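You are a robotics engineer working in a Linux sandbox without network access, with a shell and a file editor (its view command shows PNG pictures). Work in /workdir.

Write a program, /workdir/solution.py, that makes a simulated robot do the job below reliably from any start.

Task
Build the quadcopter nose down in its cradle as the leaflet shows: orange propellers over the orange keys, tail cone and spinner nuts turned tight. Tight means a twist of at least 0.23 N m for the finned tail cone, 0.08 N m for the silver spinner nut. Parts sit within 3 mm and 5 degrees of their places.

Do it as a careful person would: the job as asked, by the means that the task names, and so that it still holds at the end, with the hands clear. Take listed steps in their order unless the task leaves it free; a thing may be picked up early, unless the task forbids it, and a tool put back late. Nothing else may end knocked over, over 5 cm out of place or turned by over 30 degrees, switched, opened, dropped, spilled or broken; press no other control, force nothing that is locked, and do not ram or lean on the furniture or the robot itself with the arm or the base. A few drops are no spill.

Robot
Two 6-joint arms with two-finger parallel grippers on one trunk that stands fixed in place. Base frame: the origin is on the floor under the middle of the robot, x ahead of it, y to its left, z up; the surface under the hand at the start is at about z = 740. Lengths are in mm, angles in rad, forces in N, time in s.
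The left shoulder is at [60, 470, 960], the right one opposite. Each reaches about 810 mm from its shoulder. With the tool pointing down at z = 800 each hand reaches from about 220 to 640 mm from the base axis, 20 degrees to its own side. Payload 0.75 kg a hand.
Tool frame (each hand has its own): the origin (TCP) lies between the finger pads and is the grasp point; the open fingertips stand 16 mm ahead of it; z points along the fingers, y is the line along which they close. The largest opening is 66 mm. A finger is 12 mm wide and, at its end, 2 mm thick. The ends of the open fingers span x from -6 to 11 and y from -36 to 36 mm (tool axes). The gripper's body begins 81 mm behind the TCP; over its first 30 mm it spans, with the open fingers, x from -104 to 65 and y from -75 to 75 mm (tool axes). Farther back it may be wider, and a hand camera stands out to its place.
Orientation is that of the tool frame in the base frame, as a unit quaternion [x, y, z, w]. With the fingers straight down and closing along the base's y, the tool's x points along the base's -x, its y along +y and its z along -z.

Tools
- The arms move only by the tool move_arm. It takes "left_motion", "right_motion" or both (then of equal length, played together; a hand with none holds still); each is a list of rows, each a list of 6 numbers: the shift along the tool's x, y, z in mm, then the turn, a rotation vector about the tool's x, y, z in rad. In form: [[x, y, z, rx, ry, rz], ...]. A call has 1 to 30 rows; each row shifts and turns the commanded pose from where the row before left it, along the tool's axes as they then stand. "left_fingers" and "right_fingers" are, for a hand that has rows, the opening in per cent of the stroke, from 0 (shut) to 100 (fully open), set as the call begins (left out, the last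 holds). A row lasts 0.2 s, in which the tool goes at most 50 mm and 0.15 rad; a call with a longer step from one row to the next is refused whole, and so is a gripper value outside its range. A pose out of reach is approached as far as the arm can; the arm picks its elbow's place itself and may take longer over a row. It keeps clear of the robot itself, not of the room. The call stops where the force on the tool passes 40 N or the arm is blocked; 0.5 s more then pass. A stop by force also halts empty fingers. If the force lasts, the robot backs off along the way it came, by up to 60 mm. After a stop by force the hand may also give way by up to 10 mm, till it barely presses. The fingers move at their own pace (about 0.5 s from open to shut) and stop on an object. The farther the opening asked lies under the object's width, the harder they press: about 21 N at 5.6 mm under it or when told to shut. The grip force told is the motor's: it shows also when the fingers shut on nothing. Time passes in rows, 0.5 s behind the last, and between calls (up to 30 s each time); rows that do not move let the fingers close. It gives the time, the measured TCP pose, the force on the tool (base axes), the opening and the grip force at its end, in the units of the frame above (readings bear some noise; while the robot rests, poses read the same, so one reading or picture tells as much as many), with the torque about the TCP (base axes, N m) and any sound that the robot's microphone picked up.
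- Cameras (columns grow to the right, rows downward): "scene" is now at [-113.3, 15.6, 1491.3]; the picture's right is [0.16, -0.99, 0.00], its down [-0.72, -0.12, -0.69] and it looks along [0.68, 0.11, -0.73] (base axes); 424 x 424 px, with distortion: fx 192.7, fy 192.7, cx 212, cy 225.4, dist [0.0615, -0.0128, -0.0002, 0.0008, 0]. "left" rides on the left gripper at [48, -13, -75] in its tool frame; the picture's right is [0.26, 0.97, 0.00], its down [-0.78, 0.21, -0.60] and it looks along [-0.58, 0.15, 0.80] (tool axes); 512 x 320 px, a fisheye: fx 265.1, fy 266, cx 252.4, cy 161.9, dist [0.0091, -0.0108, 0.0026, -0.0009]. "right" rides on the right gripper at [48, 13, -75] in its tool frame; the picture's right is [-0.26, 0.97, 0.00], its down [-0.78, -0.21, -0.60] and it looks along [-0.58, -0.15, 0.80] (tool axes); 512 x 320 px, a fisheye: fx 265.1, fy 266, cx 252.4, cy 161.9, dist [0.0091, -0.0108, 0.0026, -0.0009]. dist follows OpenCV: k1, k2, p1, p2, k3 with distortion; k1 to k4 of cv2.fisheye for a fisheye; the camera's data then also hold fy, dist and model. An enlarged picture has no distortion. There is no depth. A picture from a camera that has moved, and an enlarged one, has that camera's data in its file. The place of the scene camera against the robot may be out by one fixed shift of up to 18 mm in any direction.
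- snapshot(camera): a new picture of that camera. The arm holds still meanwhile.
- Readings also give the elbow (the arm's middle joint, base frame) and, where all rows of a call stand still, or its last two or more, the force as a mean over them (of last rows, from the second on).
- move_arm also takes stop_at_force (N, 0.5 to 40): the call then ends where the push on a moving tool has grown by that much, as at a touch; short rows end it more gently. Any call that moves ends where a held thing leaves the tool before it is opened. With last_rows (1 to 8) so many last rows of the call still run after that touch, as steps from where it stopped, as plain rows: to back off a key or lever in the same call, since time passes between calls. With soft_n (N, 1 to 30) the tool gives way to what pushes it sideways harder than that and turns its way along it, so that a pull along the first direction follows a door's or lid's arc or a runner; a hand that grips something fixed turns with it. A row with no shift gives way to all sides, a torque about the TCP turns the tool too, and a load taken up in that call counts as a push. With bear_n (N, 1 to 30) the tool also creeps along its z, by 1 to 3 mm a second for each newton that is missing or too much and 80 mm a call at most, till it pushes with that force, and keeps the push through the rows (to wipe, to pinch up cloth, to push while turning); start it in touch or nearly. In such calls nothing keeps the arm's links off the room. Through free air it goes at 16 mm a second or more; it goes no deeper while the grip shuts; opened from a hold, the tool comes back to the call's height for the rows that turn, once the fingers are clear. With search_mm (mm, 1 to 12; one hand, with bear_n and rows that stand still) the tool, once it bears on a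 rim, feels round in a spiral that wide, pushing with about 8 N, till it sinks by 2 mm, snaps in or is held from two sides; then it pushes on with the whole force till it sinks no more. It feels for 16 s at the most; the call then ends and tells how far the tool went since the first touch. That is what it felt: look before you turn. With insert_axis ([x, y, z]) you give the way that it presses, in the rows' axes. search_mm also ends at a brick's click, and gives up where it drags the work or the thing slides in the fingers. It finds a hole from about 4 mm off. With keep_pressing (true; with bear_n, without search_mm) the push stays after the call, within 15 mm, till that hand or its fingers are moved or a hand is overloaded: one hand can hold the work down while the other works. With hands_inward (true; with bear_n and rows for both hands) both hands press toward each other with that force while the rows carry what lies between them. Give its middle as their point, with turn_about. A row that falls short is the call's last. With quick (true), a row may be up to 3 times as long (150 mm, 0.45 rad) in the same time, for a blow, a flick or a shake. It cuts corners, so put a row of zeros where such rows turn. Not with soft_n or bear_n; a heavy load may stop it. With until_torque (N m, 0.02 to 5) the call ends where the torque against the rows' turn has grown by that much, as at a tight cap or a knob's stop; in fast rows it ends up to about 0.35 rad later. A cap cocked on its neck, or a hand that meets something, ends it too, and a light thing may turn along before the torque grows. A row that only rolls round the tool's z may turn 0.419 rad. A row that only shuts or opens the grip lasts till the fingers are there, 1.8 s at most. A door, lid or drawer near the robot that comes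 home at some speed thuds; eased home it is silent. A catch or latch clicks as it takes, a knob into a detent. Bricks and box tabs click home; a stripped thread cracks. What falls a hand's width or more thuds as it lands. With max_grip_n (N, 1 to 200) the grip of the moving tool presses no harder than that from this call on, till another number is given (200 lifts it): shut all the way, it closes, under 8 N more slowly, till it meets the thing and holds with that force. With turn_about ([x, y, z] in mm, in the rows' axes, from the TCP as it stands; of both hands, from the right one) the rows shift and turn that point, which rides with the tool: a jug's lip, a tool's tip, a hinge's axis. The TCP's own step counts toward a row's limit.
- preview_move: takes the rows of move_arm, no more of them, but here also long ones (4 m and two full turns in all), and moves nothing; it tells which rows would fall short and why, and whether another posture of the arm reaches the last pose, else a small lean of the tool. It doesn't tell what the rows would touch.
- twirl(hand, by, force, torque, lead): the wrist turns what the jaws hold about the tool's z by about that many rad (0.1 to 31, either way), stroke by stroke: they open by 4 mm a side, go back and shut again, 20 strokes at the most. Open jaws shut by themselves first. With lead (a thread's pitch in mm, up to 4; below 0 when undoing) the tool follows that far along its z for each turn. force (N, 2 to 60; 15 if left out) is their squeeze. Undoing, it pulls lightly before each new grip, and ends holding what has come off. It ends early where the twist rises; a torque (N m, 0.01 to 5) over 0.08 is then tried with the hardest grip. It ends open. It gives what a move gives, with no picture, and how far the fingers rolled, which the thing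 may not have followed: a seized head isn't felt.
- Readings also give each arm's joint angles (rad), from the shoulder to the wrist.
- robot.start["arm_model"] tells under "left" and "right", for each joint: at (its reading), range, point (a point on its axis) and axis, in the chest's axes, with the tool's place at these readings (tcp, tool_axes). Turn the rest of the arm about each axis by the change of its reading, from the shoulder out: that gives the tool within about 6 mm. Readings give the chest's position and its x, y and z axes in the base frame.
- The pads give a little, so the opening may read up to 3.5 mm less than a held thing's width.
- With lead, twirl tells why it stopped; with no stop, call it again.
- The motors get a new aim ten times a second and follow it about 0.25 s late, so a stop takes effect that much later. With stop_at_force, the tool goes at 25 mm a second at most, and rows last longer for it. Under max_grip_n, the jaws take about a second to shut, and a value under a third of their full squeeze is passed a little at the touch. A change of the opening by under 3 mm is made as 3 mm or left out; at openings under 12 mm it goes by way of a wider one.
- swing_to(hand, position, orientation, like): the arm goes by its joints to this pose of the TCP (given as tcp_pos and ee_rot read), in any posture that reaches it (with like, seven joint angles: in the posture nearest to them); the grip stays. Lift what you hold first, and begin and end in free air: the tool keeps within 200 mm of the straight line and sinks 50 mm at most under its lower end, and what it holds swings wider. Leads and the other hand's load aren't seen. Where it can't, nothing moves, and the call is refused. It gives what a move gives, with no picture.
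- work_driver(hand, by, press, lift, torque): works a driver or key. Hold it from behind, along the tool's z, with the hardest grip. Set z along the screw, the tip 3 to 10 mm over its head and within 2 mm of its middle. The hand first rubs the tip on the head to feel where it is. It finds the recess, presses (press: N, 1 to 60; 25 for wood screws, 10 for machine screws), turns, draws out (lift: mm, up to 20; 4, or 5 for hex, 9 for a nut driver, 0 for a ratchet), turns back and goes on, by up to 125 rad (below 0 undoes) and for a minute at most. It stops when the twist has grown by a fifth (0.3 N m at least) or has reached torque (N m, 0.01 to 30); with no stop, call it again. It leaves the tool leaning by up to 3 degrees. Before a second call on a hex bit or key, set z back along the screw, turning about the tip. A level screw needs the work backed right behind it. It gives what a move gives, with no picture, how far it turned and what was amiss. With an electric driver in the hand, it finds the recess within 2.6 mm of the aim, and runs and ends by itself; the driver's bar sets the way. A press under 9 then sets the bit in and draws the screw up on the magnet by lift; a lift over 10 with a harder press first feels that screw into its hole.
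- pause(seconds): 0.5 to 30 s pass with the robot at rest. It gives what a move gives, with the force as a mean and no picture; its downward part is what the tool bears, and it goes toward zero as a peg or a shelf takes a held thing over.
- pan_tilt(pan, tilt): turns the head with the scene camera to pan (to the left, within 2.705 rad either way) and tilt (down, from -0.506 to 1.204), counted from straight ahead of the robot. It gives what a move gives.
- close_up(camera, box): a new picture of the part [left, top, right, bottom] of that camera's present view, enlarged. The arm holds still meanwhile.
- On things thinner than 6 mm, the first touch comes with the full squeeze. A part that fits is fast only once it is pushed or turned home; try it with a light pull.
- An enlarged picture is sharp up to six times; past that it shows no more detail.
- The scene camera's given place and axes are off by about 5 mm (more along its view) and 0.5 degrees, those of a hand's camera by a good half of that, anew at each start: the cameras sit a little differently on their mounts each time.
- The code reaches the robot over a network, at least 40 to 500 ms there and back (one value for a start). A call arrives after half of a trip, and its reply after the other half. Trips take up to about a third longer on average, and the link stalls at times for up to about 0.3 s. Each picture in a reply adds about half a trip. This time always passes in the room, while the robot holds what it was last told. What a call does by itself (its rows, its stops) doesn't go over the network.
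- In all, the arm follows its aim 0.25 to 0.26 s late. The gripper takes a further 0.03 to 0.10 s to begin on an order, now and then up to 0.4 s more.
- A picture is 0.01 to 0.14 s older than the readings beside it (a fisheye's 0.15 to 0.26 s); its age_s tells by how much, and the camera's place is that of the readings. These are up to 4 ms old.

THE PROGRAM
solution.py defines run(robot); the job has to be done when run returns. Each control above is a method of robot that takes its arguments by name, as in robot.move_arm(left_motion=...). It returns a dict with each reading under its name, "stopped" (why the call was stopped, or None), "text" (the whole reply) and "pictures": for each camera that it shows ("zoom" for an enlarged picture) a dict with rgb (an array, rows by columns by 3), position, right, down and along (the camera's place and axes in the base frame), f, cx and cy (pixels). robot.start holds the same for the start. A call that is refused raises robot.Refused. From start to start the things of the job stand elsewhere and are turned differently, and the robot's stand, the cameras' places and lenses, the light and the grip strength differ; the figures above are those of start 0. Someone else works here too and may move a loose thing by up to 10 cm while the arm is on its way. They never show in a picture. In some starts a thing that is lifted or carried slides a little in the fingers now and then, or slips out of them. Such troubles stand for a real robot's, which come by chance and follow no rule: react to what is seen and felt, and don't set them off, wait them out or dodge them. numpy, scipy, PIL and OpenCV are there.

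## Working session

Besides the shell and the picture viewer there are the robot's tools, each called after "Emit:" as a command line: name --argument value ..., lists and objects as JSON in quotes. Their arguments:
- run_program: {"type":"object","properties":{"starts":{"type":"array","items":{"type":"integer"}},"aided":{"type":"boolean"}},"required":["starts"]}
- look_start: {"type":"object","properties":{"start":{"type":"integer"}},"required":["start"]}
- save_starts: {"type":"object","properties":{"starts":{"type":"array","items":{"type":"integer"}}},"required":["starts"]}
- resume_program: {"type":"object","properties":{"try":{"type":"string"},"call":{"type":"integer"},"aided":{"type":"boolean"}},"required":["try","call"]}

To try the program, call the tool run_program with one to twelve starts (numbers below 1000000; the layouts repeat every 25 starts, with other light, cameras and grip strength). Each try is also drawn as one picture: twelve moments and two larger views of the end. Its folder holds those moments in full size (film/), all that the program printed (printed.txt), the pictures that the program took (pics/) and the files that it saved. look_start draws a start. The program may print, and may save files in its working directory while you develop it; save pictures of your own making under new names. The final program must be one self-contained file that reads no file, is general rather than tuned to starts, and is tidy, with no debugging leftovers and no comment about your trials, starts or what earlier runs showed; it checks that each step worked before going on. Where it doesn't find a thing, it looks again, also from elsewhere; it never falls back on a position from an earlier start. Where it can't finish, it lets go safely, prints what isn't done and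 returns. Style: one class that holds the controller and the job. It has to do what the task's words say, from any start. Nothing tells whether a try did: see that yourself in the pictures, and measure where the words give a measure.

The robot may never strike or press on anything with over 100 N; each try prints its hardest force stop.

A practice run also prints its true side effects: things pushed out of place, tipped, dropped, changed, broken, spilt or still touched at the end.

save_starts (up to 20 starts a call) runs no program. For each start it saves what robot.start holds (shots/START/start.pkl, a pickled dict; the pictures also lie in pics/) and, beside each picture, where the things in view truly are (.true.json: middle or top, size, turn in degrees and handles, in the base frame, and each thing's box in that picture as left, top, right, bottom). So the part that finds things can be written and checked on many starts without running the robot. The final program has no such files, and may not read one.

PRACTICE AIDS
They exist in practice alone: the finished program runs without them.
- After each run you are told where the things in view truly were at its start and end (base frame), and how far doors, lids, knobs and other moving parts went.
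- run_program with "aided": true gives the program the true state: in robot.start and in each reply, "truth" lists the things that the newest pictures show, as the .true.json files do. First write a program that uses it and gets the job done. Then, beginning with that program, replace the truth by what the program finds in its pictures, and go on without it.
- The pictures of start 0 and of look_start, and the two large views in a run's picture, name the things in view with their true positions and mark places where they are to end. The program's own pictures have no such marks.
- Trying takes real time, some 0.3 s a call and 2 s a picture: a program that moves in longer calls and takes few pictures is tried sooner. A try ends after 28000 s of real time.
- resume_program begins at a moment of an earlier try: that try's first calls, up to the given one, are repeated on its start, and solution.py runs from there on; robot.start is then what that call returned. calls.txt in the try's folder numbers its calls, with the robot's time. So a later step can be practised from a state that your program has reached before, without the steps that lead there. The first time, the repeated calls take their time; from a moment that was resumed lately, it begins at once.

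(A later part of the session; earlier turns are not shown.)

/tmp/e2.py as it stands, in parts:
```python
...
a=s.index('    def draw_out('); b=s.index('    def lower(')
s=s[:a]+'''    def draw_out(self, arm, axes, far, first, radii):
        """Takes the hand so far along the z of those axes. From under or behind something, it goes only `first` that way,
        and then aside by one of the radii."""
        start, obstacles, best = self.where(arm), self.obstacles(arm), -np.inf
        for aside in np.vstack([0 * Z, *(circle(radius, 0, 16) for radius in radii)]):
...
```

```bash
cd /workdir; cat src/i_handle.py src/j_build.py | grep -v "# DEV"
```

```text
    # ---- handling

    def reach(self, arm, T, opening=None):
        """Travels to a pose of the tool; the other arm makes way if need be."""
        goal, other = inverse(arm.hand, T), self.other(arm)
        body = gather(self.bodies(other))
        if other.held is None and self.clearance(arm, goal[None], body, 55, STROKE, self.load(arm), floor=0) < 55:
            self.park(other)
        for care in CARES:
            if self.travel(arm, goal, opening, care):
                return
            if other.held is None:
                self.park(other)
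        raise Setback(f"the {arm.hand} arm finds no way")

    def grip(self, arm, thing, turn, number):
        """Closes in on the part under the eye of the hand's camera, and shuts the fingers on it."""
        grasps = grasps_of(thing.kind)
        grasp, width = grasps.poses[turn, number], grasps.widths[number]
        point = np.array([PAD_X, 0, FINGERTIP - grasps.depths[number]])
        planned = self.where(thing) @ grasp
        self.reach(arm, planned @ shift(0, 0, -45), min(width + SPARE, STROKE))
        for back in (16, 0):
            if self.look(arm.camera, thing, slack=spread(4, 6)) is False and back:
                thing.sure = False
                raise Setback(f"the {thing.kind} is not where it was")
            if len(KINDS[thing.kind].turns) > 12:      # a round part shows no heading
                thing.pose = thing.pose @ pose(rz(gap(self.where(thing), planned @ inv(grasp))[5]))
            if stride(gap(planned, self.where(thing) @ grasp) * (1, 1, 1, 0.2, 0.2, 0.2)) > 8:
                raise Setback(f"the {thing.kind} has moved")
            self.slide(arm, self.where(thing) @ grasp @ shift(0, 0, -back))
        if not any(self.settle(arm, self.where(thing) @ grasp, point, within) for within in (1, 2.2, 4)):
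            raise Setback(f"the fingers do not come round the {thing.kind}")
        self.set_fingers(arm, 0)
        if not -5.5 < arm.opening - width < 4:
            self.set_fingers(arm, min(max(width, arm.opening) + SPARE, STROKE))
            thing.sure = False
            raise Setback(f"the fingers missed the {thing.kind}")
        arm.contact, arm.loose = point, grasps.costs[number] >= LOOSE

    def take_along(self, arm, thing):
        """From now on the part rides with the hand, the point where it is gripped midway between the fingers."""
        self.attach(thing, arm)
        arm.held, arm.grip_width, contact = thing, arm.opening, apply(inv(thing.pose), arm.contact)
        A = adjoint(pose(thing.pose[:3, :3].T, contact))
        self.loosen(thing, A @ spread((0.7, 2, 0.7), (2, 3, 2)) @ A.T)

    @staticmethod
    def slip(arm):
        """How the held part may have slid and swivelled in the fingers."""
        A = adjoint(inv(arm.held.pose) @ pose(p=arm.contact))
        return A @ spread((3, 1.5, 3), (7, 10, 7) if arm.loose else (3, 10, 3)) @ A.T

    @staticmethod
    def check_grip(arm):
        if arm.opening < arm.grip_width - 3:
            raise Setback(f"the {arm.held.kind} has slipped out")

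    def check_hold(self, arm):
        """Makes sure that the part is still between the fingers, and sees how."""
        self.check_grip(arm)
        return self.look(arm.camera, arm.held, slack=self.slip(arm))

    def let_go(self, arm):
        self.attach(arm.held, None)
        self.loosen(arm.held, spread(1, 2))
        arm.held = None
        self.set_fingers(arm, min(arm.grip_width + SPARE, STROKE))

    def draw_out(self, arm, axes, far, first, radii):
        """Takes the hand so far along the z of those axes. From under or behind something, it goes only `first` that way,
        and then aside by one of the radii."""
        start, obstacles, best = self.where(arm), self.obstacles(arm), -np.inf
        for aside in np.vstack([0 * Z, *(circle(radius, 0, 16) for radius in radii)]):
            way = np.vstack([np.linspace(first * Z, aside + 5 * Z, 10), np.linspace(aside + 9 * Z, aside + far * Z, 10)]) @ axes.T
            q = inverse(arm.hand, pose(p=way) @ start)
            if np.isfinite(self.strain(arm, q, GIVE + 0.02)).all():
                spare = self.clearance(arm, q, obstacles, 4, arm.opening, self.load(arm))
                straight = not aside.any() and spare.min() > (min(spare[0], 2) - 1 if arm.held else 0.7 + self.setbacks / 2)
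                worth = spare.min() + spare.mean() - 0.004 * np.linalg.norm(aside) + self.rng.uniform(0, 0.1 * self.setbacks)
                if straight or worth > best and spare[1:].min() > min(spare[0], 0):
                    best, corners = np.inf if straight else worth, way[[0, 9, -1] if aside.any() else [-1]]
                if straight:
                    break
        if best == -np.inf:
            self.nudge(arm, far * axes[:, 2], 10)
            return self.anchor(arm)
        for corner in corners:
            self.slide(arm, pose(p=corner) @ start, 11 if best == np.inf else 5)

    def back_off(self, arm, far=45):
        self.draw_out(arm, -self.where(arm)[:3, :3], far, 1, (8, 20))

    def lift(self, arm):
        self.draw_out(arm, np.eye(3), LIFT, 5, (25, 55, 90))

    def lower(self, arm, point, level, patience=6.5):
        """Lowers a point that rides with the tool to a level, unless it lags behind the aim by `patience`."""
        height, lag = apply(self.where(arm), point)[2] - level, 0
        while height > 1 and lag < patience:
            by = np.clip(height / 2, min(max(height, 2), 3), 6)
            self.nudge(arm, -by * Z, 1 + int(by / 2.5))
            before, height = height, apply(self.where(arm), point)[2] - level
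            lag = max(0, 0.9 * lag + by - (before - height))

    def pick(self, thing, side, turn, number):
        arm = self.arms[side]
        self.grip(arm, thing, turn, number)
        self.take_along(arm, thing)
        self.lift(arm)
        self.check_hold(arm)

    def put_down(self, arm, place):
        thing = arm.held
        self.reach(arm, shift(0, 0, LIFT) @ place @ inv(thing.pose))
        self.check_hold(arm)
        self.slide(arm, shift(0, 0, 6) @ place @ inv(thing.pose), 6)
        lowest = apply(self.where(thing), thing.shape.corners)[:, 2].argmin()
        self.lower(arm, apply(thing.pose, thing.shape.corners[lowest]), apply(place, thing.shape.corners)[:, 2].min() - 0.7, 4)
        self.let_go(arm)
        self.back_off(arm)
        thing.sure = bool(self.look(arm.camera, thing, slack=spread(4, 6), least=0.6))

    def hand_over(self, giver, plan):
        taker, thing = self.other(giver), giver.held
        self.reach(giver, forward(giver.hand, plan.posture))
        self.check_hold(giver)
        if self.inspect(thing, [taker], taker, 1.0, slack=self.slip(giver)) is False:
            raise Setback(f"the {thing.kind} is not seen in the hand")
        self.grip(taker, thing, plan.turn, plan.number)
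        self.take_along(taker, thing)
        giver.held = None
        self.set_fingers(giver, min(giver.grip_width + SPARE, STROKE))
        self.back_off(giver)
        self.look(giver.camera, thing, slack=self.slip(taker))
        self.check_hold(taker)

    def holder(self, thing):
        return next((arm for arm in self.arms if arm.held is thing), None)

    def pick_for(self, thing, final, relay):
        """Picks the part up with the grasp from which the whole way costs least, given each grasp's `final` cost."""
        grasps = grasps_of(thing.kind)
        rough = self.pick_costs(thing, fine=0) + np.minimum(final, final.min() + 5)[:, None]
        arm = self.arms[rough.min((1, 2)).argmin()] if np.isfinite(rough).any() else self.nearest_arm(self.middle(thing))
        self.make_way(self.other(arm), self.middle(thing))
        if self.inspect(thing, [arm], within=1.0, slack=spread(4, 6)) is False:
            thing.sure = False
            raise Setback(f"the {thing.kind} is not where it was")
        self.weigh_down(thing)
        picks = self.pick_costs(thing)
        if np.isinf(picks.min()):
            raise Setback(f"no hand gets at the {thing.kind}")
        picks += self.rng.uniform(0, 0.2 + 0.5 * self.setbacks, picks.shape)
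        totals = picks + final[:, None]
        for side, arm in enumerate(self.arms):
            order = np.argsort(picks[side].min(0))
            for number in order[:9:2] if totals.min() > picks[side].min() + final[1 - side].min() + 3 else ():
                turn = picks[side, :, number].argmin()
                if np.isfinite(picks[side, turn, number]):
                    swap = self.exchange(arm, thing, grasps.poses[turn, number], grasps.widths[number], final[1 - side])
                    totals[side, turn, number] = min(totals[side, turn, number], picks[side, turn, number] + swap.cost + 2)
        if totals.min() > picks.min() + final.min() + 8:
            totals = np.minimum(totals, picks + np.minimum(relay().costs, 50)[:, None])
        self.pick(thing, *np.unravel_index(totals.argmin(), totals.shape))

    def swap_hands(self, arm, costs):
        """Plans the best handover, given the costs of each arm's grasps; if none leads on, any that changes the grasp."""
        thing, onward = arm.held, costs[self.arms.index(self.other(arm))]
        swap = self.exchange(arm, thing, inv(thing.pose), arm.grip_width, onward)
        if np.isinf(swap.cost):
            swap = self.exchange(arm, thing, inv(thing.pose), arm.grip_width, self.rng.uniform(15, 17, len(onward)))
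        return swap

    def fetch(self, thing, seat):
        """Gets the part into a hand that can fit it as it holds it; by way of the other hand or the table, if need be.

        Gives the arm, and turns the seat the way round that suits it."""
        later = self.spin_costs(thing, seat)
        final = self.seat_costs(thing, seat, later)
        if np.isinf(final.min()):
            raise Setback(f"no hand reaches the seat of the {thing.kind}")
        relay = functools.cache(lambda: self.relay(thing, final, self.obstacles(but=[thing])))
        for tried in range(8):
            if self.holder(thing) is None:
                self.pick_for(thing, final, relay)
            arm = self.holder(thing)
            cost, spin = self.best_spin(arm, seat, later)
            if cost < final.min() + 5 + 2 * tried and not arm.loose:
                seat.pose = seat.pose @ spin
                return arm
            swap = self.swap_hands(arm, final)
            leans = LEANS if tried and np.isinf(swap.cost) else (0,)
            cost, place = self.best_place(arm, relay(), leans) if swap.cost > final.min() + 8 else (np.inf, None)
            if cost < swap.cost:
                self.put_down(arm, place)
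            elif np.isfinite(swap.cost):
                self.hand_over(arm, swap)
        raise Setback(f"no way is found to hold the {thing.kind} for its seat")

    def move_aside(self, thing, obstacles):
        """Puts the part where it will be well to hand among those obstacles."""
        relay = self.relay(thing, np.tile(np.where(grasps_of(thing.kind).costs < LOOSE, 0, 4), (2, 1)), obstacles)
        if self.holder(thing) is None:
            self.pick_for(thing, np.minimum(relay.costs, 50), lambda: relay)
        for leans in [(0,)] * 3 + [LEANS]:
            arm = self.holder(thing)
            cost, place = self.best_place(arm, relay, leans)
            if np.isfinite(cost):
                return self.put_down(arm, place)
            if np.isfinite((swap := self.swap_hands(arm, relay.costs)).cost):
                self.hand_over(arm, swap)
        raise Setback(f"no place is found for the {thing.kind}")


    # ---- putting parts in place

    def base(self, seat):
        """The thing that bears the seat, or None while that is still to be fitted."""
        return seat.on.part if seat.on else self.cradle

    def seat_pose(self, seat, height=0.0):
        base = self.base(seat)
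        return (self.where(base) if base else self.seat_pose(seat.on)) @ seat.pose @ shift(0, 0, height)

    def ideal_pose(self, seat):
        """Where the seat would be if no part had any play."""
        return (self.ideal_pose(seat.on) if seat.on else self.where(self.cradle)) @ seat.pose

    def standing(self, thing, seat):
        """How far the part's leading point is beside and above its place in the seat, and by how much the part leans."""
        D, lead = inv(self.seat_pose(seat)) @ self.where(thing), KINDS[thing.kind].lead
        offset = apply(D, lead) - lead
        return SimpleNamespace(aside=offset[:2], off=np.hypot(*offset[:2]), height=offset[2], lean=np.arccos(min(D[2, 2], 1)))


    def tool_for(self, arm, seat, height):
        return self.seat_pose(seat, height) @ inv(arm.held.pose)

    def best_spin(self, arm, seat, later):
        """What it costs to fit the part as the hand holds it, and which way round; a thread needs room for a first turn."""
        part = KINDS[seat.kind]
        costs = self.hold_costs(arm, self.seat_pose(seat, part.drop) @ part.spins @ inv(arm.held.pose), round(arm.grip_width),
                                part.stroke - part.drop + part.hover, self.obstacles(but=[arm.held]), 1)
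        turning = sum(np.minimum(np.roll(costs, k), 6) / (k + 2) for k in range(1, 4 * bool(part.pitch)))
        best = (costs + turning + later).argmin()
        return costs[best] + later[best], part.spins[best]

    def glance(self, thing, base, slack=None):
        """Looks at both from where the cameras are. Tells whether any of them found the first."""
        return any([self.look(camera, thing, base, slack=slack) for camera in (*(arm.camera for arm in self.arms), self.scene)])

    def shaken(self, thing):
        """A part of the craft, and those that bear it, may have moved within their play."""
        while thing is not None:
            self.loosen(thing, KINDS[thing.kind].play)
            thing = thing.parent

    def line_up(self, arm, seat):
        """Brings the held part above its seat, and the other hand's camera to watch."""
        thing, part, base = arm.held, KINDS[seat.kind], self.base(seat)
        self.reach(arm, self.tool_for(arm, seat, part.stroke + part.hover))
        seen = self.check_hold(arm)
        self.shaken(base)
        self.glance(base, thing)
        arm.way = [inverse(arm.hand, self.tool_for(arm, seat, height) @ shift(0, 0, -back))
                   for height in (part.stroke, part.drop - 8) for back in (0, 45)]
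        if not (self.inspect(thing, [self.other(arm)], base, 0.3, part.lead, self.slip(arm)) or seen):
            raise Setback(f"the {thing.kind} is not seen in the hand")
        if not thing.oriented:
            raise Setback(f"the {thing.kind} is not seen to be the right way round")

    def land(self, arm, seat, aside):
        """Comes down to just above the seat's mouth, anew till the part stops in line with it, but for `aside`."""
        thing, part = arm.held, KINDS[seat.kind]
        for attempt in range(4):
            self.slide(arm, self.tool_for(arm, seat, part.stroke + 12), 5)
            if attempt == 0:
                self.glance(thing, self.base(seat))
            self.slide(arm, self.seat_pose(seat) @ shift(*aside, part.stroke + 5) @ inv(thing.pose), 2.5)
            if np.linalg.norm(self.standing(thing, seat).aside - aside) < 0.6 + 0.1 * attempt:
                break

    def sink(self, arm, seat, height):
        """Lowers the held part towards a height above its seat, and looks where both are then, for they give way."""
        lead = KINDS[seat.kind].lead
        self.lower(arm, apply(arm.held.pose, lead), apply(self.seat_pose(seat, height), lead)[2])
        self.check_grip(arm)
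        self.shaken(self.base(seat))
        seen = self.glance(arm.held, self.base(seat), self.slip(arm))
        return seen

    def enter(self, arm, seat):
        """Pecks at the seat's mouth till the part is seen to be in it, or the seat comes up with it."""
        thing, part = arm.held, KINDS[seat.kind]
        way_in = min(part.stroke - part.drop, 5)
        for attempt in range(10):
            self.land(arm, seat, self.rng.normal(size=2) * min(0.2 * attempt, 0.7))
            seen = self.sink(arm, seat, part.stroke - min(way_in + 2.5, 6))
            stand, level = self.standing(thing, seat), self.middle(thing)[2]
            if (seen or attempt > 2) and stand.height < part.stroke - way_in / 2 + 0.1 * attempt and stand.off < 2.5:
                return
            self.nudge(arm, 18 * Z, 4)
            self.shaken(self.base(seat))
            seen = self.glance(thing, self.base(seat), self.slip(arm))
            rise, parted = self.middle(thing)[2] - level, self.standing(thing, seat).height - stand.height
            if seen and stand.height < part.stroke + 1.5 and stand.off < 2.5 and rise > 3.5 and parted < rise / 3:
                return self.nudge(arm, -16 * Z, 4)
        raise Setback(f"the {thing.kind} does not go in")

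    def push_in(self, arm, seat):
        """Takes a part that has entered as deep as the hand can go. Where it sticks, it is eased and lined up anew;
        once it is well in, it may also be left to slide."""
        thing, part = arm.held, KINDS[seat.kind]
        heights = np.linspace(part.drop if part.pitch else 0, part.drop, 9)
        costs = self.hold_costs(arm, np.array([self.tool_for(arm, seat, height) for height in heights]),
                                round(arm.grip_width), 0, self.obstacles(but=[thing]), 0)
        goal = heights[(np.minimum(costs, 20 - heights / 4) + heights / 8).argmin()]
        for tried in range(4):
            if self.standing(thing, seat).height > goal + 0.7:
                self.sink(arm, seat, goal - 1)
            height = self.standing(thing, seat).height
            if height < max(goal + 3, part.drop + 1 + tried * (part.stroke - part.drop) / 5):
                return
            self.slide(arm, self.tool_for(arm, seat, min(height + 2, part.stroke - 2)), 2.5, free=False)
        raise Setback(f"the {thing.kind} jams")

    def take_seat(self, thing, seat):
        """From now on the part counts as one of the craft; it may have slid down as far as it goes."""
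        part = KINDS[seat.kind]
        height, keyless = min(self.standing(thing, seat).height, part.stroke), len(part.spins) > 4
        fall = max(height - part.drop * bool(part.pitch), 0)
        heading = gap(self.seat_pose(seat), self.where(thing))[5] * keyless
        self.reset(thing, self.base(seat), seat.pose @ pose(rz(heading), (0, 0, height - fall)),
                   spread((0.3, 0.3, 0.7), (1, 1, 1 + 9 * keyless)))
        seat.part, seat.turned, seat.slack, thing.fitted = thing, -heading, spread((0.5, 0.5, 2 + fall / 2), 2), True

    def unseat(self, seat, seen=True):
        """The seat's part counts as a loose one again."""
        thing, seat.part, seat.done = seat.part, None, False
        thing.fitted = False
        if seen:
            self.attach(thing, None)
        else:
            self.forget(thing)

    def fit(self, thing, seat):
        arm = self.fetch(thing, seat)
        self.line_up(arm, seat)
        self.enter(arm, seat)
        self.push_in(arm, seat)
        if KINDS[seat.kind].pitch:
            self.first_turn(arm, seat)
        self.let_go(arm)
        self.take_seat(thing, seat)
        self.back_off(arm)
        arm.way = []

    def gauge(self, seat, within=0.5):
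        """Measures how the part stands in its seat. One that is not in it counts as loose again, unless its thread holds it."""
        thing, part, base = seat.part, KINDS[seat.kind], self.base(seat)
        held = part.pitch and seat.turned > 1 and self.setbacks < 4
        self.shaken(thing)
        self.loosen(thing, spread((0.2, 0.2, 1.5), 1))
        for slack, rise in [(seat.slack, 0)] * 2 if held else ((seat.slack, 0), (spread(7, 15), 0), (spread(7, 15), part.stroke)):
            thing.pose = thing.pose @ shift(0, 0, rise)
            if found := self.inspect(thing, self.arms, base, within, part.top, slack, dip=0.8 if thing.kind == "pack" else 0.35):
                break
            thing.pose = thing.pose @ shift(0, 0, -rise)
        stand = self.standing(thing, seat)
        if found is None and not held:
            raise Setback(f"the {thing.kind} cannot be seen in its seat")
        if not held and (not found or stand.off > 3 or stand.height > part.stroke):
            self.unseat(seat, found)
            raise Setback(f"the {thing.kind} is not in its seat")
        return stand

    def press(self, seat):
        """Pushes the part home with the shut fingertips, if a hand gets at it."""
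        thing, top = seat.part, np.array(KINDS[seat.kind].top)
        tools, above = self.seat_pose(seat) @ pokes(top), self.standing(thing, seat).height
        obstacles = self.obstacles(but=[thing], ghosts=[(thing.shape, self.seat_pose(seat, -2))])
        costs = np.array([self.hold_costs(arm, tools, -SPARE, above + 20, obstacles, 1) for arm in self.arms])
        if np.isinf(costs.min()):
            return
        side, i = np.unravel_index((costs + self.rng.uniform(0, 0.5, costs.shape)).argmin(), costs.shape)
        arm, spot = self.arms[side], apply(self.seat_pose(seat), top)
        self.set_fingers(arm, 0)
        self.reach(arm, shift(0, 0, above + 20) @ tools[i])
        self.slide(arm, shift(0, 0, above + 5) @ tools[i], 4)
        self.lower(arm, apply(inv(tools[i]), spot), spot[2] - 3, 9)
        self.slide(arm, shift(0, 0, above + 20) @ tools[i])
        self.take_seat(thing, seat)

    def secure(self, seat):
        """Sees to it that the part is home. One that stays well out of its seat is to be taken out and fitted anew."""
        for tried in range(5):
            stand = self.gauge(seat)
            if stand.height < min(1.2 + 0.3 * tried, 2.4) and stand.lean < 0.07:
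                return
            if tried < 4 and (tried or stand.height > 2):
                self.press(seat)
        if stand.height > 4 and np.isfinite(self.pick_costs(seat.part).min()):
            self.unseat(seat)
        raise Setback(f"the {seat.kind} does not go home")
```

```bash
cd /workdir; sed -n 15,45p solution.py; grep -n -B3 -A3 "return seen$" src/j_build.py; python3 - <<'E'
import re,ast
t=open('/workdir/solution.py').read(); L=t.split('\n')
for i in range(len(L)-2):
    if L[i]=='' and L[i+1]=='' and L[i+2].startswith(' '): print('double blank',i)
tree=ast.parse(t)
for f in ast.walk(tree):
    if isinstance(f,ast.FunctionDef):
        st={n.id for n in ast.walk(f) if isinstance(n,ast.Name) and isinstance(n.ctx,ast.Store)}|{a.arg for a in f.args.args}
        ld={n.id for n in ast.walk(f) if isinstance(n,ast.Name) and isinstance(n.ctx,ast.Load)}
        if st-ld-{'_'}: print(f.name,st-ld)
        b=f.body
        if len(b)>1 and isinstance(b[-1],ast.Return) and isinstance(b[-1].value,ast.Name) and isinstance(b[-2],ast.Assign) and getattr(b[-2].targets[0],'id',0)==b[-1].value.id: print('assign-return',f.name)
print([l.strip() for l in L if '#' in l and re.search(r'start|run|trial|tried|try',l.split('#',1)[1])])
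E
grep -n "^class \|^def run" solution.py
```

```text
import cv2
import numpy as np
from scipy.sparse.csgraph import dijkstra
from scipy.spatial import ConvexHull
from scipy.spatial.distance import cdist
from scipy.spatial.transform import Rotation

COLOURS = (None, "dark", "black", "cream", "steel", "orange", "white", "green", "blue", "gold", "tray")


# ---------------------------------------------------------------- poses

X, Y, Z = np.eye(3)


def about(axis, angle):
    """The rotation matrix, or matrices, about the axis numbered 0, 1 or 2."""
    R = np.zeros(np.shape(angle) + (3, 3))
    i, j = (axis + 1) % 3, (axis + 2) % 3
    R[..., axis, axis] = 1
    R[..., i, i] = R[..., j, j] = np.cos(angle)
    R[..., j, i] = np.sin(angle)
    R[..., i, j] = -R[..., j, i]
    return R


rx, ry, rz = (functools.partial(about, axis) for axis in range(3))


def pose(R=np.eye(3), p=(0, 0, 0)):
    T = np.zeros(np.broadcast_shapes(np.shape(R)[:-2], np.shape(p)[:-1]) + (4, 4))
80-        self.shaken(self.base(seat))
81-        seen = self.glance(arm.held, self.base(seat), self.slip(arm))
82-        self.tell('sunk', arm.held, seat, arm)  # DEV
83:        return seen
84-
85-    def enter(self, arm, seat):
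86-        """Pecks at the seat's mouth till the part is seen to be in it, or the seat comes up with it."""
assign-return sink
[]
1098:class Builder:
2806:def run(robot):
```

```bash
cd /workdir; export OPENBLAS_NUM_THREADS=1; grep -n "COLOURS" src/*.py | head; sed -n 1,12p src/b_shapes.py; cat dev/core.py; cat dev/build.py
```

```text
src/_head.py:22:COLOURS = (None, "dark", "black", "cream", "steel", "orange", "white", "green", "blue", "gold", "tray")
src/b_shapes.py:69:                              COLOURS.index(s.colour), *n1, *n2))
src/b_shapes.py:74:            edges.append((count + i, count + (i + 1) % n, -1, True, COLOURS.index(line.colour),
# ---------------------------------------------------------------- shapes, made of convex solids and drawn lines

def box(x, y, z):
    """The corners of a box; each side is (from, to), or a half width."""
    sides = [(-s, s) if np.isscalar(s) else s for s in (x, y, z)]
    return np.array(list(itertools.product(*sides)), float)


def circle(r, z, n=32, phase=0.0):
    a = phase + np.arange(n) * 2 * np.pi / n
    return np.c_[r * np.cos(a), r * np.sin(a), np.full(n, float(z))]

import glob as _g, os as _o
def _build():
    return ''.join(open(f).read()+('' if f.split('/')[-1][0] in 'efghijkl' else '\n\n') for f in ['/workdir/src/_head.py']+sorted(_g.glob('/workdir/src/[a-z]_*.py')))
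_s=_build()
if not _o.path.exists('/workdir/dev/built.py') or open('/workdir/dev/built.py').read()!=_s:
    open(f'/workdir/dev/built.{_o.getpid()}','w').write(_s); _o.replace(f'/workdir/dev/built.{_o.getpid()}','/workdir/dev/built.py')
exec(compile(_s,'/workdir/dev/built.py','exec'),globals())
"""Writes the self-contained program."""
import re,sys,ast,builtins
exec(open('/workdir/dev/core.py').read().split('_s=_build()')[0])
lines=[l for l in _build().split('\n') if not l.rstrip().endswith('# DEV') and 'self.seen(' not in l]
s='\n'.join(lines)
s=re.sub(r'\n\n\n+(?=    )','\n\n',s); s=re.sub(r'\n{4,}','\n\n\n',s); s=s.rstrip('\n')+'\n'
s=re.sub(r'(?<!\n)\n(# -{20})',r'\n\n\n\1',s); s=re.sub(r'(?<!\n)\n\n(# -{20})',r'\n\n\n\1',s); s=re.sub(r'(?<!\n)\n(    # ---- )',r'\n\n\1',s)
tree=ast.parse(s); out=sys.argv[1]; open(out,'w').write(s)
names=[n.id for n in ast.walk(tree) if isinstance(n,ast.Name) and isinstance(n.ctx,ast.Load)]+[n.attr for n in ast.walk(tree) if isinstance(n,ast.Attribute) and isinstance(n.ctx,ast.Load)]
defs=[n.name for n in ast.walk(tree) if isinstance(n,ast.FunctionDef)]
stores={n.id for n in ast.walk(tree) if isinstance(n,ast.Name) and isinstance(n.ctx,ast.Store)}
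print('unused defs',[d for d in defs if d not in names]); print('unused names',[d for d in stores if d not in names])
sa={n.attr for n in ast.walk(tree) if isinstance(n,ast.Attribute) and isinstance(n.ctx,ast.Store)}
print('unused attrs',[a for a in sa if a not in names])
print('missing self.',{n.attr for n in ast.walk(tree) if isinstance(n,ast.Attribute) and isinstance(n.value,ast.Name) and n.value.id=='self'}-set(defs)-sa)
args={a.arg for n in ast.walk(tree) if isinstance(n,(ast.FunctionDef,ast.Lambda)) for a in n.args.args+n.args.kwonlyargs+[x for x in (n.args.vararg,n.args.kwarg) if x]}
imps={a.asname or a.name for n in ast.walk(tree) if isinstance(n,(ast.Import,ast.ImportFrom)) for a in n.names}
print('undefined',{n.id for n in ast.walk(tree) if isinstance(n,ast.Name)}-stores-args-imps-set(defs)-set(dir(builtins)))
for f in ast.walk(tree):
    if isinstance(f,ast.FunctionDef):
        st={n.id for n in ast.walk(f) if isinstance(n,ast.Name) and isinstance(n.ctx,ast.Store)}|{a.arg for a in f.args.args}; ld={n.id for n in ast.walk(f) if isinstance(n,ast.Name) and isinstance(n.ctx,ast.Load)}
        if st-ld-{'_'}: print('  unused local',f.name,st-ld-{'_'})
print(len(s.split('\n')),'lines; longest',max(map(len,s.split('\n'))),'DEV' in s)
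```

```bash
cd /workdir; sed -n 12,135p src/b_shapes.py; grep -n "colour" src/[d-l]*.py | grep -v '"""' | head -20; grep -n "\.colours\|\.colour\b" src/*.py dev/mock.py dev/render*.py 2>/dev/null
```

```text
def lathe(profile, n=32, at=(0, 0, 0)):
    return np.vstack([circle(r, z, n) for r, z in profile]) + at


def turned(points, angle):
    return np.asarray(points, float) @ rz(angle).T


def mirrored(points, *axes):
    """The points with their mirror images in the axes of these numbers."""
    points = np.asarray(points, float)
    for axis in axes:
        points = np.vstack([points, points * (1 - 2 * np.eye(3)[axis])])
    return points


def solid(points, colour, crease=35, drawn=True):
    """The convex hull of the points. Edges that bend by over `crease` degrees show from any side."""
    return SimpleNamespace(points=np.asarray(points, float), colour=colour, crease=crease, drawn=drawn)


def outline(points, normal, colour=None, closed=True):
    """A line on a surface that faces `normal`. If closed, it runs anticlockwise round a patch of that colour."""
    return SimpleNamespace(points=np.asarray(points, float), normal=np.asarray(normal, float), colour=colour,
                           closed=closed)


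def patch(corner, side, other_side, colour):
    """The outline of a parallelogram that faces along side x other_side."""
    a, b = np.asarray(side, float), np.asarray(other_side, float)
    return outline(np.array([0 * a, a, a + b, b]) + corner, unit(np.cross(a, b)), colour)


def round_about(items, count):
    """Solids or lines, repeated evenly round the z axis."""
    return [SimpleNamespace(**{key: turned(value, 2 * np.pi * k / count) if key in ("points", "normal") else value
                               for key, value in vars(item).items()}) for k in range(count) for item in items]


def make_shape(solids, lines=(), pitch=1.0):
    """Samples the edges of the solids and the lines every `pitch` mm."""
    hulls, edges, count = [], [], 0
    for k, s in enumerate(solids):
        hull = ConvexHull(s.points)
        planes = hull.equations[np.unique(hull.equations.round(4) + 0.0, axis=0, return_index=True)[1]]
        middle = (s.points.min(0) + s.points.max(0)) / 2
        hulls.append(SimpleNamespace(normals=planes[:, :3], offsets=planes[:, 3], middle=middle, points=s.points,
                                     faces=hull.simplices, colour=s.colour, low=s.points.min(0), high=s.points.max(0),
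                                     radius=np.linalg.norm(s.points - middle, axis=1).max()))
        for f, c in itertools.product(range(len(hull.simplices) * s.drawn), range(3)):
            g = hull.neighbors[f, c]
            n1, n2 = hull.equations[f, :3], hull.equations[g, :3]
            if f < g and n1 @ n2 < 1 - 1e-6:
                i, j = hull.simplices[f, c - 1], hull.simplices[f, c - 2]
                edges.append((count + i, count + j, k, n1 @ n2 < np.cos(np.radians(s.crease)),
                              COLOURS.index(s.colour), *n1, *n2))
        count += len(s.points)
    for line in lines:
        n = len(line.points)
        for i in range(n if line.closed else n - 1):
            edges.append((count + i, count + (i + 1) % n, -1, True, COLOURS.index(line.colour),
                          *line.normal, *line.normal))
        count += n
    corners = np.vstack([s.points for s in (*solids, *lines)])
    edges = np.array(edges, float).reshape(-1, 11)
    ends = edges[:, :2].astype(int)
    length = np.linalg.norm(corners[ends[:, 1]] - corners[ends[:, 0]], axis=1)
    n = np.maximum(1, np.round(length / pitch)).astype(int)
    e = np.repeat(np.arange(len(n)), n)
    share = (np.arange(len(e)) - (np.cumsum(n) - n)[e] + 0.5) / n[e]
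    a, b = corners[ends[e, 0]], corners[ends[e, 1]]
    points = a + (b - a) * share[:, None]
    keep = np.ones(len(e), bool)
    for k, hull in enumerate(hulls):
        near = np.flatnonzero((np.linalg.norm(points - hull.middle, axis=1) < hull.radius + 0.1)
                              & (edges[e, 2] != k) & (edges[e, 2] >= 0))
        keep[near[(points[near] @ hull.normals.T + hull.offsets).max(1) < 0.02]] = False
    e = e[keep]
    middle = (corners.min(0) + corners.max(0)) / 2
    return SimpleNamespace(hulls=hulls, corners=corners, middle=middle,
                           radius=np.linalg.norm(corners - middle, axis=1).max(),
                           points=points[keep], tangents=unit(b - a)[keep], lengths=(length / n)[e],
                           ends=ends[e], share=share[keep], flat=edges[e, 2] < 0, sharp=edges[e, 3] > 0,
                           colours=edges[e, 4].astype(int), n1=edges[e, 5:8], n2=edges[e, 8:11])


def hidden(points, eye, shape, margin):
    """Which of the points the shape, grown by `margin`, hides from the eye (all in the shape's axes)."""
    out = np.zeros(len(points), bool)
    rays = eye - points
    length2 = (rays ** 2).sum(1)

    def passing(middle, radius):
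        t = np.clip(((middle - points) * rays).sum(1) / length2, 0, 1)
        return ((points + rays * t[:, None] - middle) ** 2).sum(1) < (radius + abs(margin)) ** 2

    if not passing(shape.middle, shape.radius).any():
        return out
    for hull in shape.hulls:
        i = np.flatnonzero(passing(hull.middle, hull.radius) & ~out)
        if len(i):
            a = points[i] @ hull.normals.T + hull.offsets - margin
            slope = rays[i] @ hull.normals.T
            t = -a / np.where(np.abs(slope) < 1e-9, 1e-9, slope)
            enter = np.where(slope <= -1e-9, t, 0).max(1).clip(0)
            out[i] = enter < np.where(slope > -1e-9, t, 1).min(1).clip(max=1)
    return out


def landmarks(shape):
    """About 150 points spread over the shape's edges."""
    if not hasattr(shape, "landmarks"):
        points = shape.points[np.unique(np.floor(shape.points * 9 / shape.radius) @ (1, 1e2, 1e4), return_index=True)[1]]
        shape.landmarks = points[np.random.default_rng(0).permutation(len(points))[:150]]
    return shape.landmarks


CELL = 12.0


def skin(shape):
    """Points all over the shape's solids, in clusters (clusters, members, 3) that begin with their middlemost."""
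src/d_vision.py:238:def colours_at(picture, points, others):
src/d_vision.py:250:        red, _, blue = colours_at(picture, apply(U, KINDS[thing.kind].keys), [*others, (thing.shape, U, -0.5)]).T
src/d_vision.py:259:    middle, rim = (colours_at(picture, apply(T, points), others) for points in
src/b_shapes.py:61:                                     faces=hull.simplices, colour=s.colour, low=s.points.min(0), high=s.points.max(0),
src/b_shapes.py:69:                              COLOURS.index(s.colour), *n1, *n2))
src/b_shapes.py:74:            edges.append((count + i, count + (i + 1) % n, -1, True, COLOURS.index(line.colour),
src/c_parts.py:181:    return make_shape([solid((s.points + Y * opening / 2) * (1, side, 1), s.colour, drawn=s.drawn)
```

```bash
cd /workdir; python3 - <<'E'
import ast
tree=ast.parse(open('/workdir/solution.py').read())
loads={n.attr for n in ast.walk(tree) if isinstance(n,ast.Attribute) and isinstance(n.ctx,ast.Load)}
for c in ast.walk(tree):
    if isinstance(c,ast.Call) and (getattr(c.func,'id','')in('SimpleNamespace','kind') or getattr(c.func,'attr','')=='add_node'):
        u=[k.arg for k in c.keywords if k.arg and k.arg not in loads]
        if u: print(c.lineno,u)
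E
cat src/c_parts.py; grep -ln "\.flat\b\|\.ends\b\|\.share\b\|colour" dev/mock.py dev/harness.py dev/fits.py
```

```text
288 ['ends', 'share', 'colours']
856 ['rim']
938 ['edges', 'fits']
# ---------------------------------------------------------------- what things look like, z up as they stand in the craft

TABLE = 740.0
TRAY = np.array([145.0, 120.0, 6.0])      # half its length and width, and its height
EVERY_WAY = np.arange(24) * np.pi / 12


def cradle_model(plate=64.61, thick=7.52, top=110.06, bottom=69.81, outer=37.11, inner=28.69, mouth=30.62,
                 throat=107.24, post_x=25.72, post_y=21.6, post=4.2, pad=15.93, pad_top=11.4, mark_in=41.79,
                 mark_out=56.17, mark=8.24, screw_at=57.1, screw=4.23):
    """The slots for the keys lie along x."""
    angles = np.linspace(0.111, np.pi - 0.111, 9)
    section = [(inner, 0, bottom), (outer, 0, bottom), (outer, 0, top), (mouth, 0, top), (inner, 0, throat)]
    ring = [solid(np.vstack([turned(section, a), turned(section, b)]), "cream") for a, b in zip(angles, angles[1:])]
    posts = [solid(lathe([(post, thick), (post, bottom)], 16, (post_x, s * post_y, 0)), "steel") for s in (1, -1)]
    solids = [solid(box(plate, plate, (0, thick)), "steel"), solid(lathe([(pad, thick), (pad, pad_top)]), "black")]
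    marks = [outline([(mark_in, -mark, thick), (mark_out, 0, thick), (mark_in, mark, thick)], Z, "orange")]
    screws = [outline(circle(screw, thick + 0.3, 16) + (screw_at, screw_at, 0), Z, "black")]
    return solids + round_about(ring + posts, 2), round_about(marks, 2) + round_about(screws, 4)


def fuselage_model(r0=28.01, r1=28.08, r2=27.65, r3=25.93, r4=22.37, r5=17.33, r6=6.4, key=33.13, key_thick=3.07,
                   key_top=-50.16, key_high=-62.02, key_low=-99.14, key_foot=-101.76, slot=3.37, slot_foot=-49.92,
                   bay=15.53, head=6.84, head_in=18.25, head_out=22.91, window=4.62, window_top=-11.57,
                   window_foot=-24.42, lens=6.51):
    """From the middle of the tail's face; the keys lie along x."""
    profile = [(r0, -9), (r1, -112), (r2, -126), (r3, -140), (r4, -153), (r5, -164), (r6, -172)]
    fin = [(26, key_thick, key_top), (key, key_thick, key_high), (key, key_thick, key_low), (26, key_thick, key_foot)]
    wall = np.sqrt(r0 ** 2 - slot ** 2)
    tee = [(wall, slot), (head_out, slot), (head_out, head), (head_in, head)]
    lines = [patch((wall, -slot, slot_foot), 2 * slot * Y, -slot_foot * Z, "black"),
             outline([(x, y, 0) for x, y in tee] + [(x, -y, 0) for x, y in tee[::-1]], Z, "black", closed=False),
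             patch(turned((r0, -window, window_foot), np.pi / 4), turned(2 * window * Y, np.pi / 4),
                   (window_top - window_foot) * Z, "black")]
    collar = np.vstack([circle(r0, 0, 48, -np.pi / 4)[:13], [(bay, -bay, 0), (bay, bay, 0)]])
    return ([solid(lathe(profile, 48), "dark")] + round_about([solid(np.vstack([collar, collar - 9 * Z]), "dark")], 4)
            + round_about([solid(mirrored(fin, 1), "orange")], 2),
            round_about(lines, 4) + [outline(circle(lens, -172, 16)[::-1], -Z)])


def wing_model(back=-86.6, head_out=-82.56, neck_out=-76.37, head=6.46, neck=3.04, foot=-50.41, bevel=4.7, inset=2.22,
               neck_foot=-49.67, neck_inset=1.35, root_top=-1.78, root_thick=5.8, root_foot=-47.55, tip_top=-1.92,
               tip_thick=3.9, tip_foot=-23.83, edge=0.25, fat1=0.8, fat2=1.0, fat3=0.73, fat4=0.29, pod0=13.83,
               pod1=13.33, pod2=10.63, pod3=6.72, pod_top=-1.7, pod_tip=-37.77, can=14.42, can_foot=-0.24,
               can_top=15.47, boss=5.56, boss_top=17.33, shaft=2.51, shaft_top=32.02):
    """From the motor's axis at the height of the root's top; x points away from the fuselage."""
    tee = np.vstack([box((back, head_out), head, (foot + bevel, 0)),
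                     box((back + inset / 2, head_out - inset / 2), head - inset, (foot, foot))])
    stem = np.vstack([box((head_out, neck_out), neck, (foot + bevel, 0)),
                      box((head_out, neck_out), neck - neck_inset, (neck_foot, neck_foot))])
    blade = [(x, thick * fat, top + chord * (bottom - top))
             for x, thick, top, bottom in ((neck_out, root_thick, root_top, root_foot), (-8, tip_thick, tip_top, tip_foot))
             for chord, fat in ((0, edge), (0.35, fat1), (0.68, fat2), (0.88, fat3), (0.975, fat4), (1, 0.1))]
    pod = [(pod0, pod_top), (pod1, pod_tip + 21), (pod2, pod_tip + 10), (pod3, pod_tip + 3), (2, pod_tip)]
    return [solid(tee, "dark"), solid(stem, "dark"), solid(mirrored(blade, 1), "dark", 60), solid(lathe(pod), "dark", 45),
            solid(lathe([(can, can_foot), (can, can_top)]), "black"),
            solid(lathe([(boss, can_top), (boss, boss_top)], 16), "steel"),
            solid(lathe([(shaft, boss_top), (shaft, shaft_top - 0.6), (shaft - 0.6, shaft_top)], 16), "steel", 50)], []


def pack_model(side=15.18, top=61.32, bevel=2.3, label=11.16, print_side=12.63, print_foot=8.13, print_top=48.12):
    body = np.vstack([box(side, side - bevel, (bevel, top - bevel)), box(side - bevel, side, (bevel, top - bevel)),
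                      box(side - bevel, side - bevel, (0, top))])
    sides = [patch((side, -print_side, print_foot), 2 * print_side * Y, (print_top - print_foot) * Z, "black")]
    return ([solid(body, "green", 60)],
            [patch((-label, -label, top), 2 * label * X, 2 * label * Y, "white")] + round_about(sides, 4))


def controller_model(plug=14.46, disc_foot=8.26, disc=23.07, disc_top=10.54, board=13.79, low_board=15.69,
                     board_foot=23.22, board_top=24.65, bolt_at=11.27, bolt=2.18, bolt_top=25.46, chip=6.37):
    bolts = [solid(lathe([(bolt, disc_top), (bolt, bolt_top)], 12, (bolt_at, bolt_at, 0)), "gold")]
    return ([solid(box(plug, plug, (0, disc_foot)), "black"),
             solid(lathe([(disc, disc_foot), (disc, disc_top)], 48), "blue"),
             solid(box(board, board, (low_board, low_board + 1.2)), "blue"),
             solid(box(board - 2, board - 2, (low_board, board_foot)), None, drawn=False),
             solid(box(board, board, (board_foot, board_top)), "blue")] + round_about(bolts, 4),
            [outline(circle(chip, board_top + 1.0, 4), Z, "black")])


def cone_model(r0=27.75, r1=27.83, r2=25.78, r3=20.17, r4=11.03, top=54.99, fin=1.54, root_foot=27.65, root_top=49.62,
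               span=43.65, tip_foot=50.06, tip_top=69.68, knee=33.1, knee_top=69.77):
    blade = [(23, fin, root_foot), (span, fin, tip_foot), (span, fin, tip_top), (knee, fin, knee_top), (12, fin, root_top)]
    return ([solid(lathe([(r0, 0), (r1, 12), (r2, 26), (r3, 42), (r4, top)], 48), "dark")]
            + round_about([solid(mirrored(blade, 1), "dark")], 4), [])


def propeller_model(colour, hand, hub=6.85, top=6.16, bore=2.87, level=3.02, tip=38.1, half0=2.39, half1=4.34,
                    half2=6.59, half3=6.44, half4=5.33, half5=3.83, half6=1.44, rise0=1.4, rise1=1.88, rise2=2.36,
                    rise3=1.95, rise4=1.22, rise5=0.68, rise6=0.12, root_thick=0.91, tip_thick=0.38, sweep0=0.01,
                    sweep1=0.25, sweep2=0.12, sweep3=-0.07, sweep4=-0.44, sweep5=-0.83, sweep6=-1.16):
    edge = np.c_[(6, 11, 17, 23.5, 30, 35, tip), (half0, half1, half2, half3, half4, half5, half6),
                 (rise0, rise1, rise2, rise3, rise4, rise5, rise6), (sweep0, sweep1, sweep2, sweep3, sweep4, sweep5, sweep6)]
    sections = [[(r, hand * (sweep + half * np.cos(a)), level + rise * (np.cos(a) + sweep / half) + thick * np.sin(a))
                 for a in EVERY_WAY[::3]]
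                for (r, half, rise, sweep), thick in zip(edge, np.linspace(root_thick, tip_thick, len(edge)))]
    blade = [solid(a + b, colour, 150) for a, b in zip(sections, sections[1:])]
    return [solid(lathe([(hub, 0), (hub, top)], 24), colour)] + round_about(blade, 2), [outline(circle(bore, top, 16), Z)]


def nut_model(grip=8.03, grip_top=9.16, r1=7.58, r2=7.3, r3=5.39, r4=2.34, top=18.0):
    return [solid(lathe([(grip, 0), (grip, grip_top)]), "steel"),
            solid(lathe([(r1, grip_top), (r2, 11.5), (r3, 14.7), (r4, 17), (0.6, top)]), "steel", 50)], []


def tray_model():
    return [solid(box(*TRAY[:2], (0, TRAY[2])), "tray")], []


def post_model():
    """From the top of the post on which a propeller waits."""
    return [solid(lathe([(4.5, -12), (4.5, 0)], 12), "tray"), solid(lathe([(2.5, 0), (2.5, 6)], 12), "steel")], []


def rack_model(pitch=72.33, fin_in=24.06, fin_out=51.65, slot=7.5, fin=10.2, fin_top=28.5, block_at=-37.31, block=6.81,
               block_top=18.26):
    top = TRAY[2]
    bay = [box((slot, fin), (fin_in, fin_out), (top, fin_top)), box((-fin, -slot), (fin_in, fin_out), (top, fin_top)),
           box(block, (block_at - block, block_at + block), (top, block_top))]
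    return [solid(box(145, 85, (0, top)), "tray")] + [solid(part + X * pitch * k, "tray") for part in bay
                                                      for k in (-1.5, -0.5, 0.5, 1.5)], []


def bin_model(length=78.2, width=53.0, top=70.0, label=34.8, label_foot=24.1, label_top=51.0):
    return ([solid(box(length, width, (0, top)), "blue")],
            [patch((-length, label, label_foot), -2 * label * Y, (label_top - label_foot) * Z, "white")])


def spool_model(flange=40.0, core=31.5, top=50.0, thick=2.5):
    return [solid(lathe([(r, a), (r, b)]), "black") for r, a, b in
            ((flange, 0, thick), (core, thick, top - thick), (flange, top - thick, top))], []


def leaflet_model(half=211.8, lean=0.54, frame=203.2, row0=8.0, row1=83.0, row2=160.8, row3=235.6):
    """From the middle of its lower edge; it leans back along x."""
    def line(*ends):
        return outline([(lean * z, y, z) for y, z in ends], -X, closed=False)

    board = np.array([(lean * z + back, y, z) for z in (0, 268) for y in (half, -half) for back in (0, 6)])
    return ([solid(board, "white"), solid(box((6, 190), half, (0, 6)), None, drawn=False)],
            [line((-frame, z), (frame, z)) for z in (row0, row1, row2, row3)]
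            + [line((frame * k / 2, row1 if k % 2 else row0), (frame * k / 2, row3)) for k in range(-2, 3)])


def finger_model():
    """The finger on the tool's +y side, with the gripper shut."""
    waist = box((-28, 32), (6.6, 25.5), (-52, -52))
    return [solid(np.vstack([box((-1.8, 8), (0, 2.1), (16, 16)), box((-18, 22), (5.1, 21), (-36, -36)), waist]), "black"),
            solid(np.vstack([waist, box((-24, 28), (9, 30), (-78, -78))]), "black", drawn=False)], []


def palm_model(side):
    """The gripper without its fingers: rail, body, camera with its strut, and the bracket on the other side."""
    lens = box(9, 9, (-19, -1)) @ (rz(side * 1.83) @ rx(side * -0.64)).T + (48, 13 * side, -75)
    rail = np.vstack([box((-22, 25), 76, (-106, -81)), box((-41, 33), 12, (-104, -98)), box((-41, -41), 12, (-104, -85))])
    bracket = np.array([(x, y, z) for x, z in ((-41, -113), (-102, -99), (-112, -122), (-72, -143), (-41, -141))
                        for y in (23, -23)])
    blocks = [box((-20, 24), 52, (-106, -76)), rail, box((-41, 24), 26, (-150, -99)), box(30, 36, (-215, -150)),
              lens, box((20, 52), (13 * side - 4, 13 * side + 4), (-96, -84)), bracket]
    return [solid(block, "black", drawn=False) for block in blocks], []


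def stand_model():
    """The robot's own deck, with the feet of its arms."""
    feet = [lathe([(105, 834), (75, 930)], 8, (*shoulder(hand)[:2], 0)) for hand in HANDS]
    return [solid(block, "black", drawn=False)
            for block in (box((20, 195), 620, (830, 835)), box((193, 195), 620, (TABLE, 835)), *feet)], []


def link_model(length, radius):
    return [solid(lathe([(radius, -radius), (radius, length)], 8), "black", drawn=False)], []


@functools.cache
def shape_of(model, *details):
    return make_shape(*model(*details))


@functools.cache
def fingers_shape(opening):
    fingers = finger_model()[0]
    return make_shape([solid((s.points + Y * opening / 2) * (1, side, 1), s.colour, drawn=s.drawn)
                       for s in fingers for side in (1, -1)])
```

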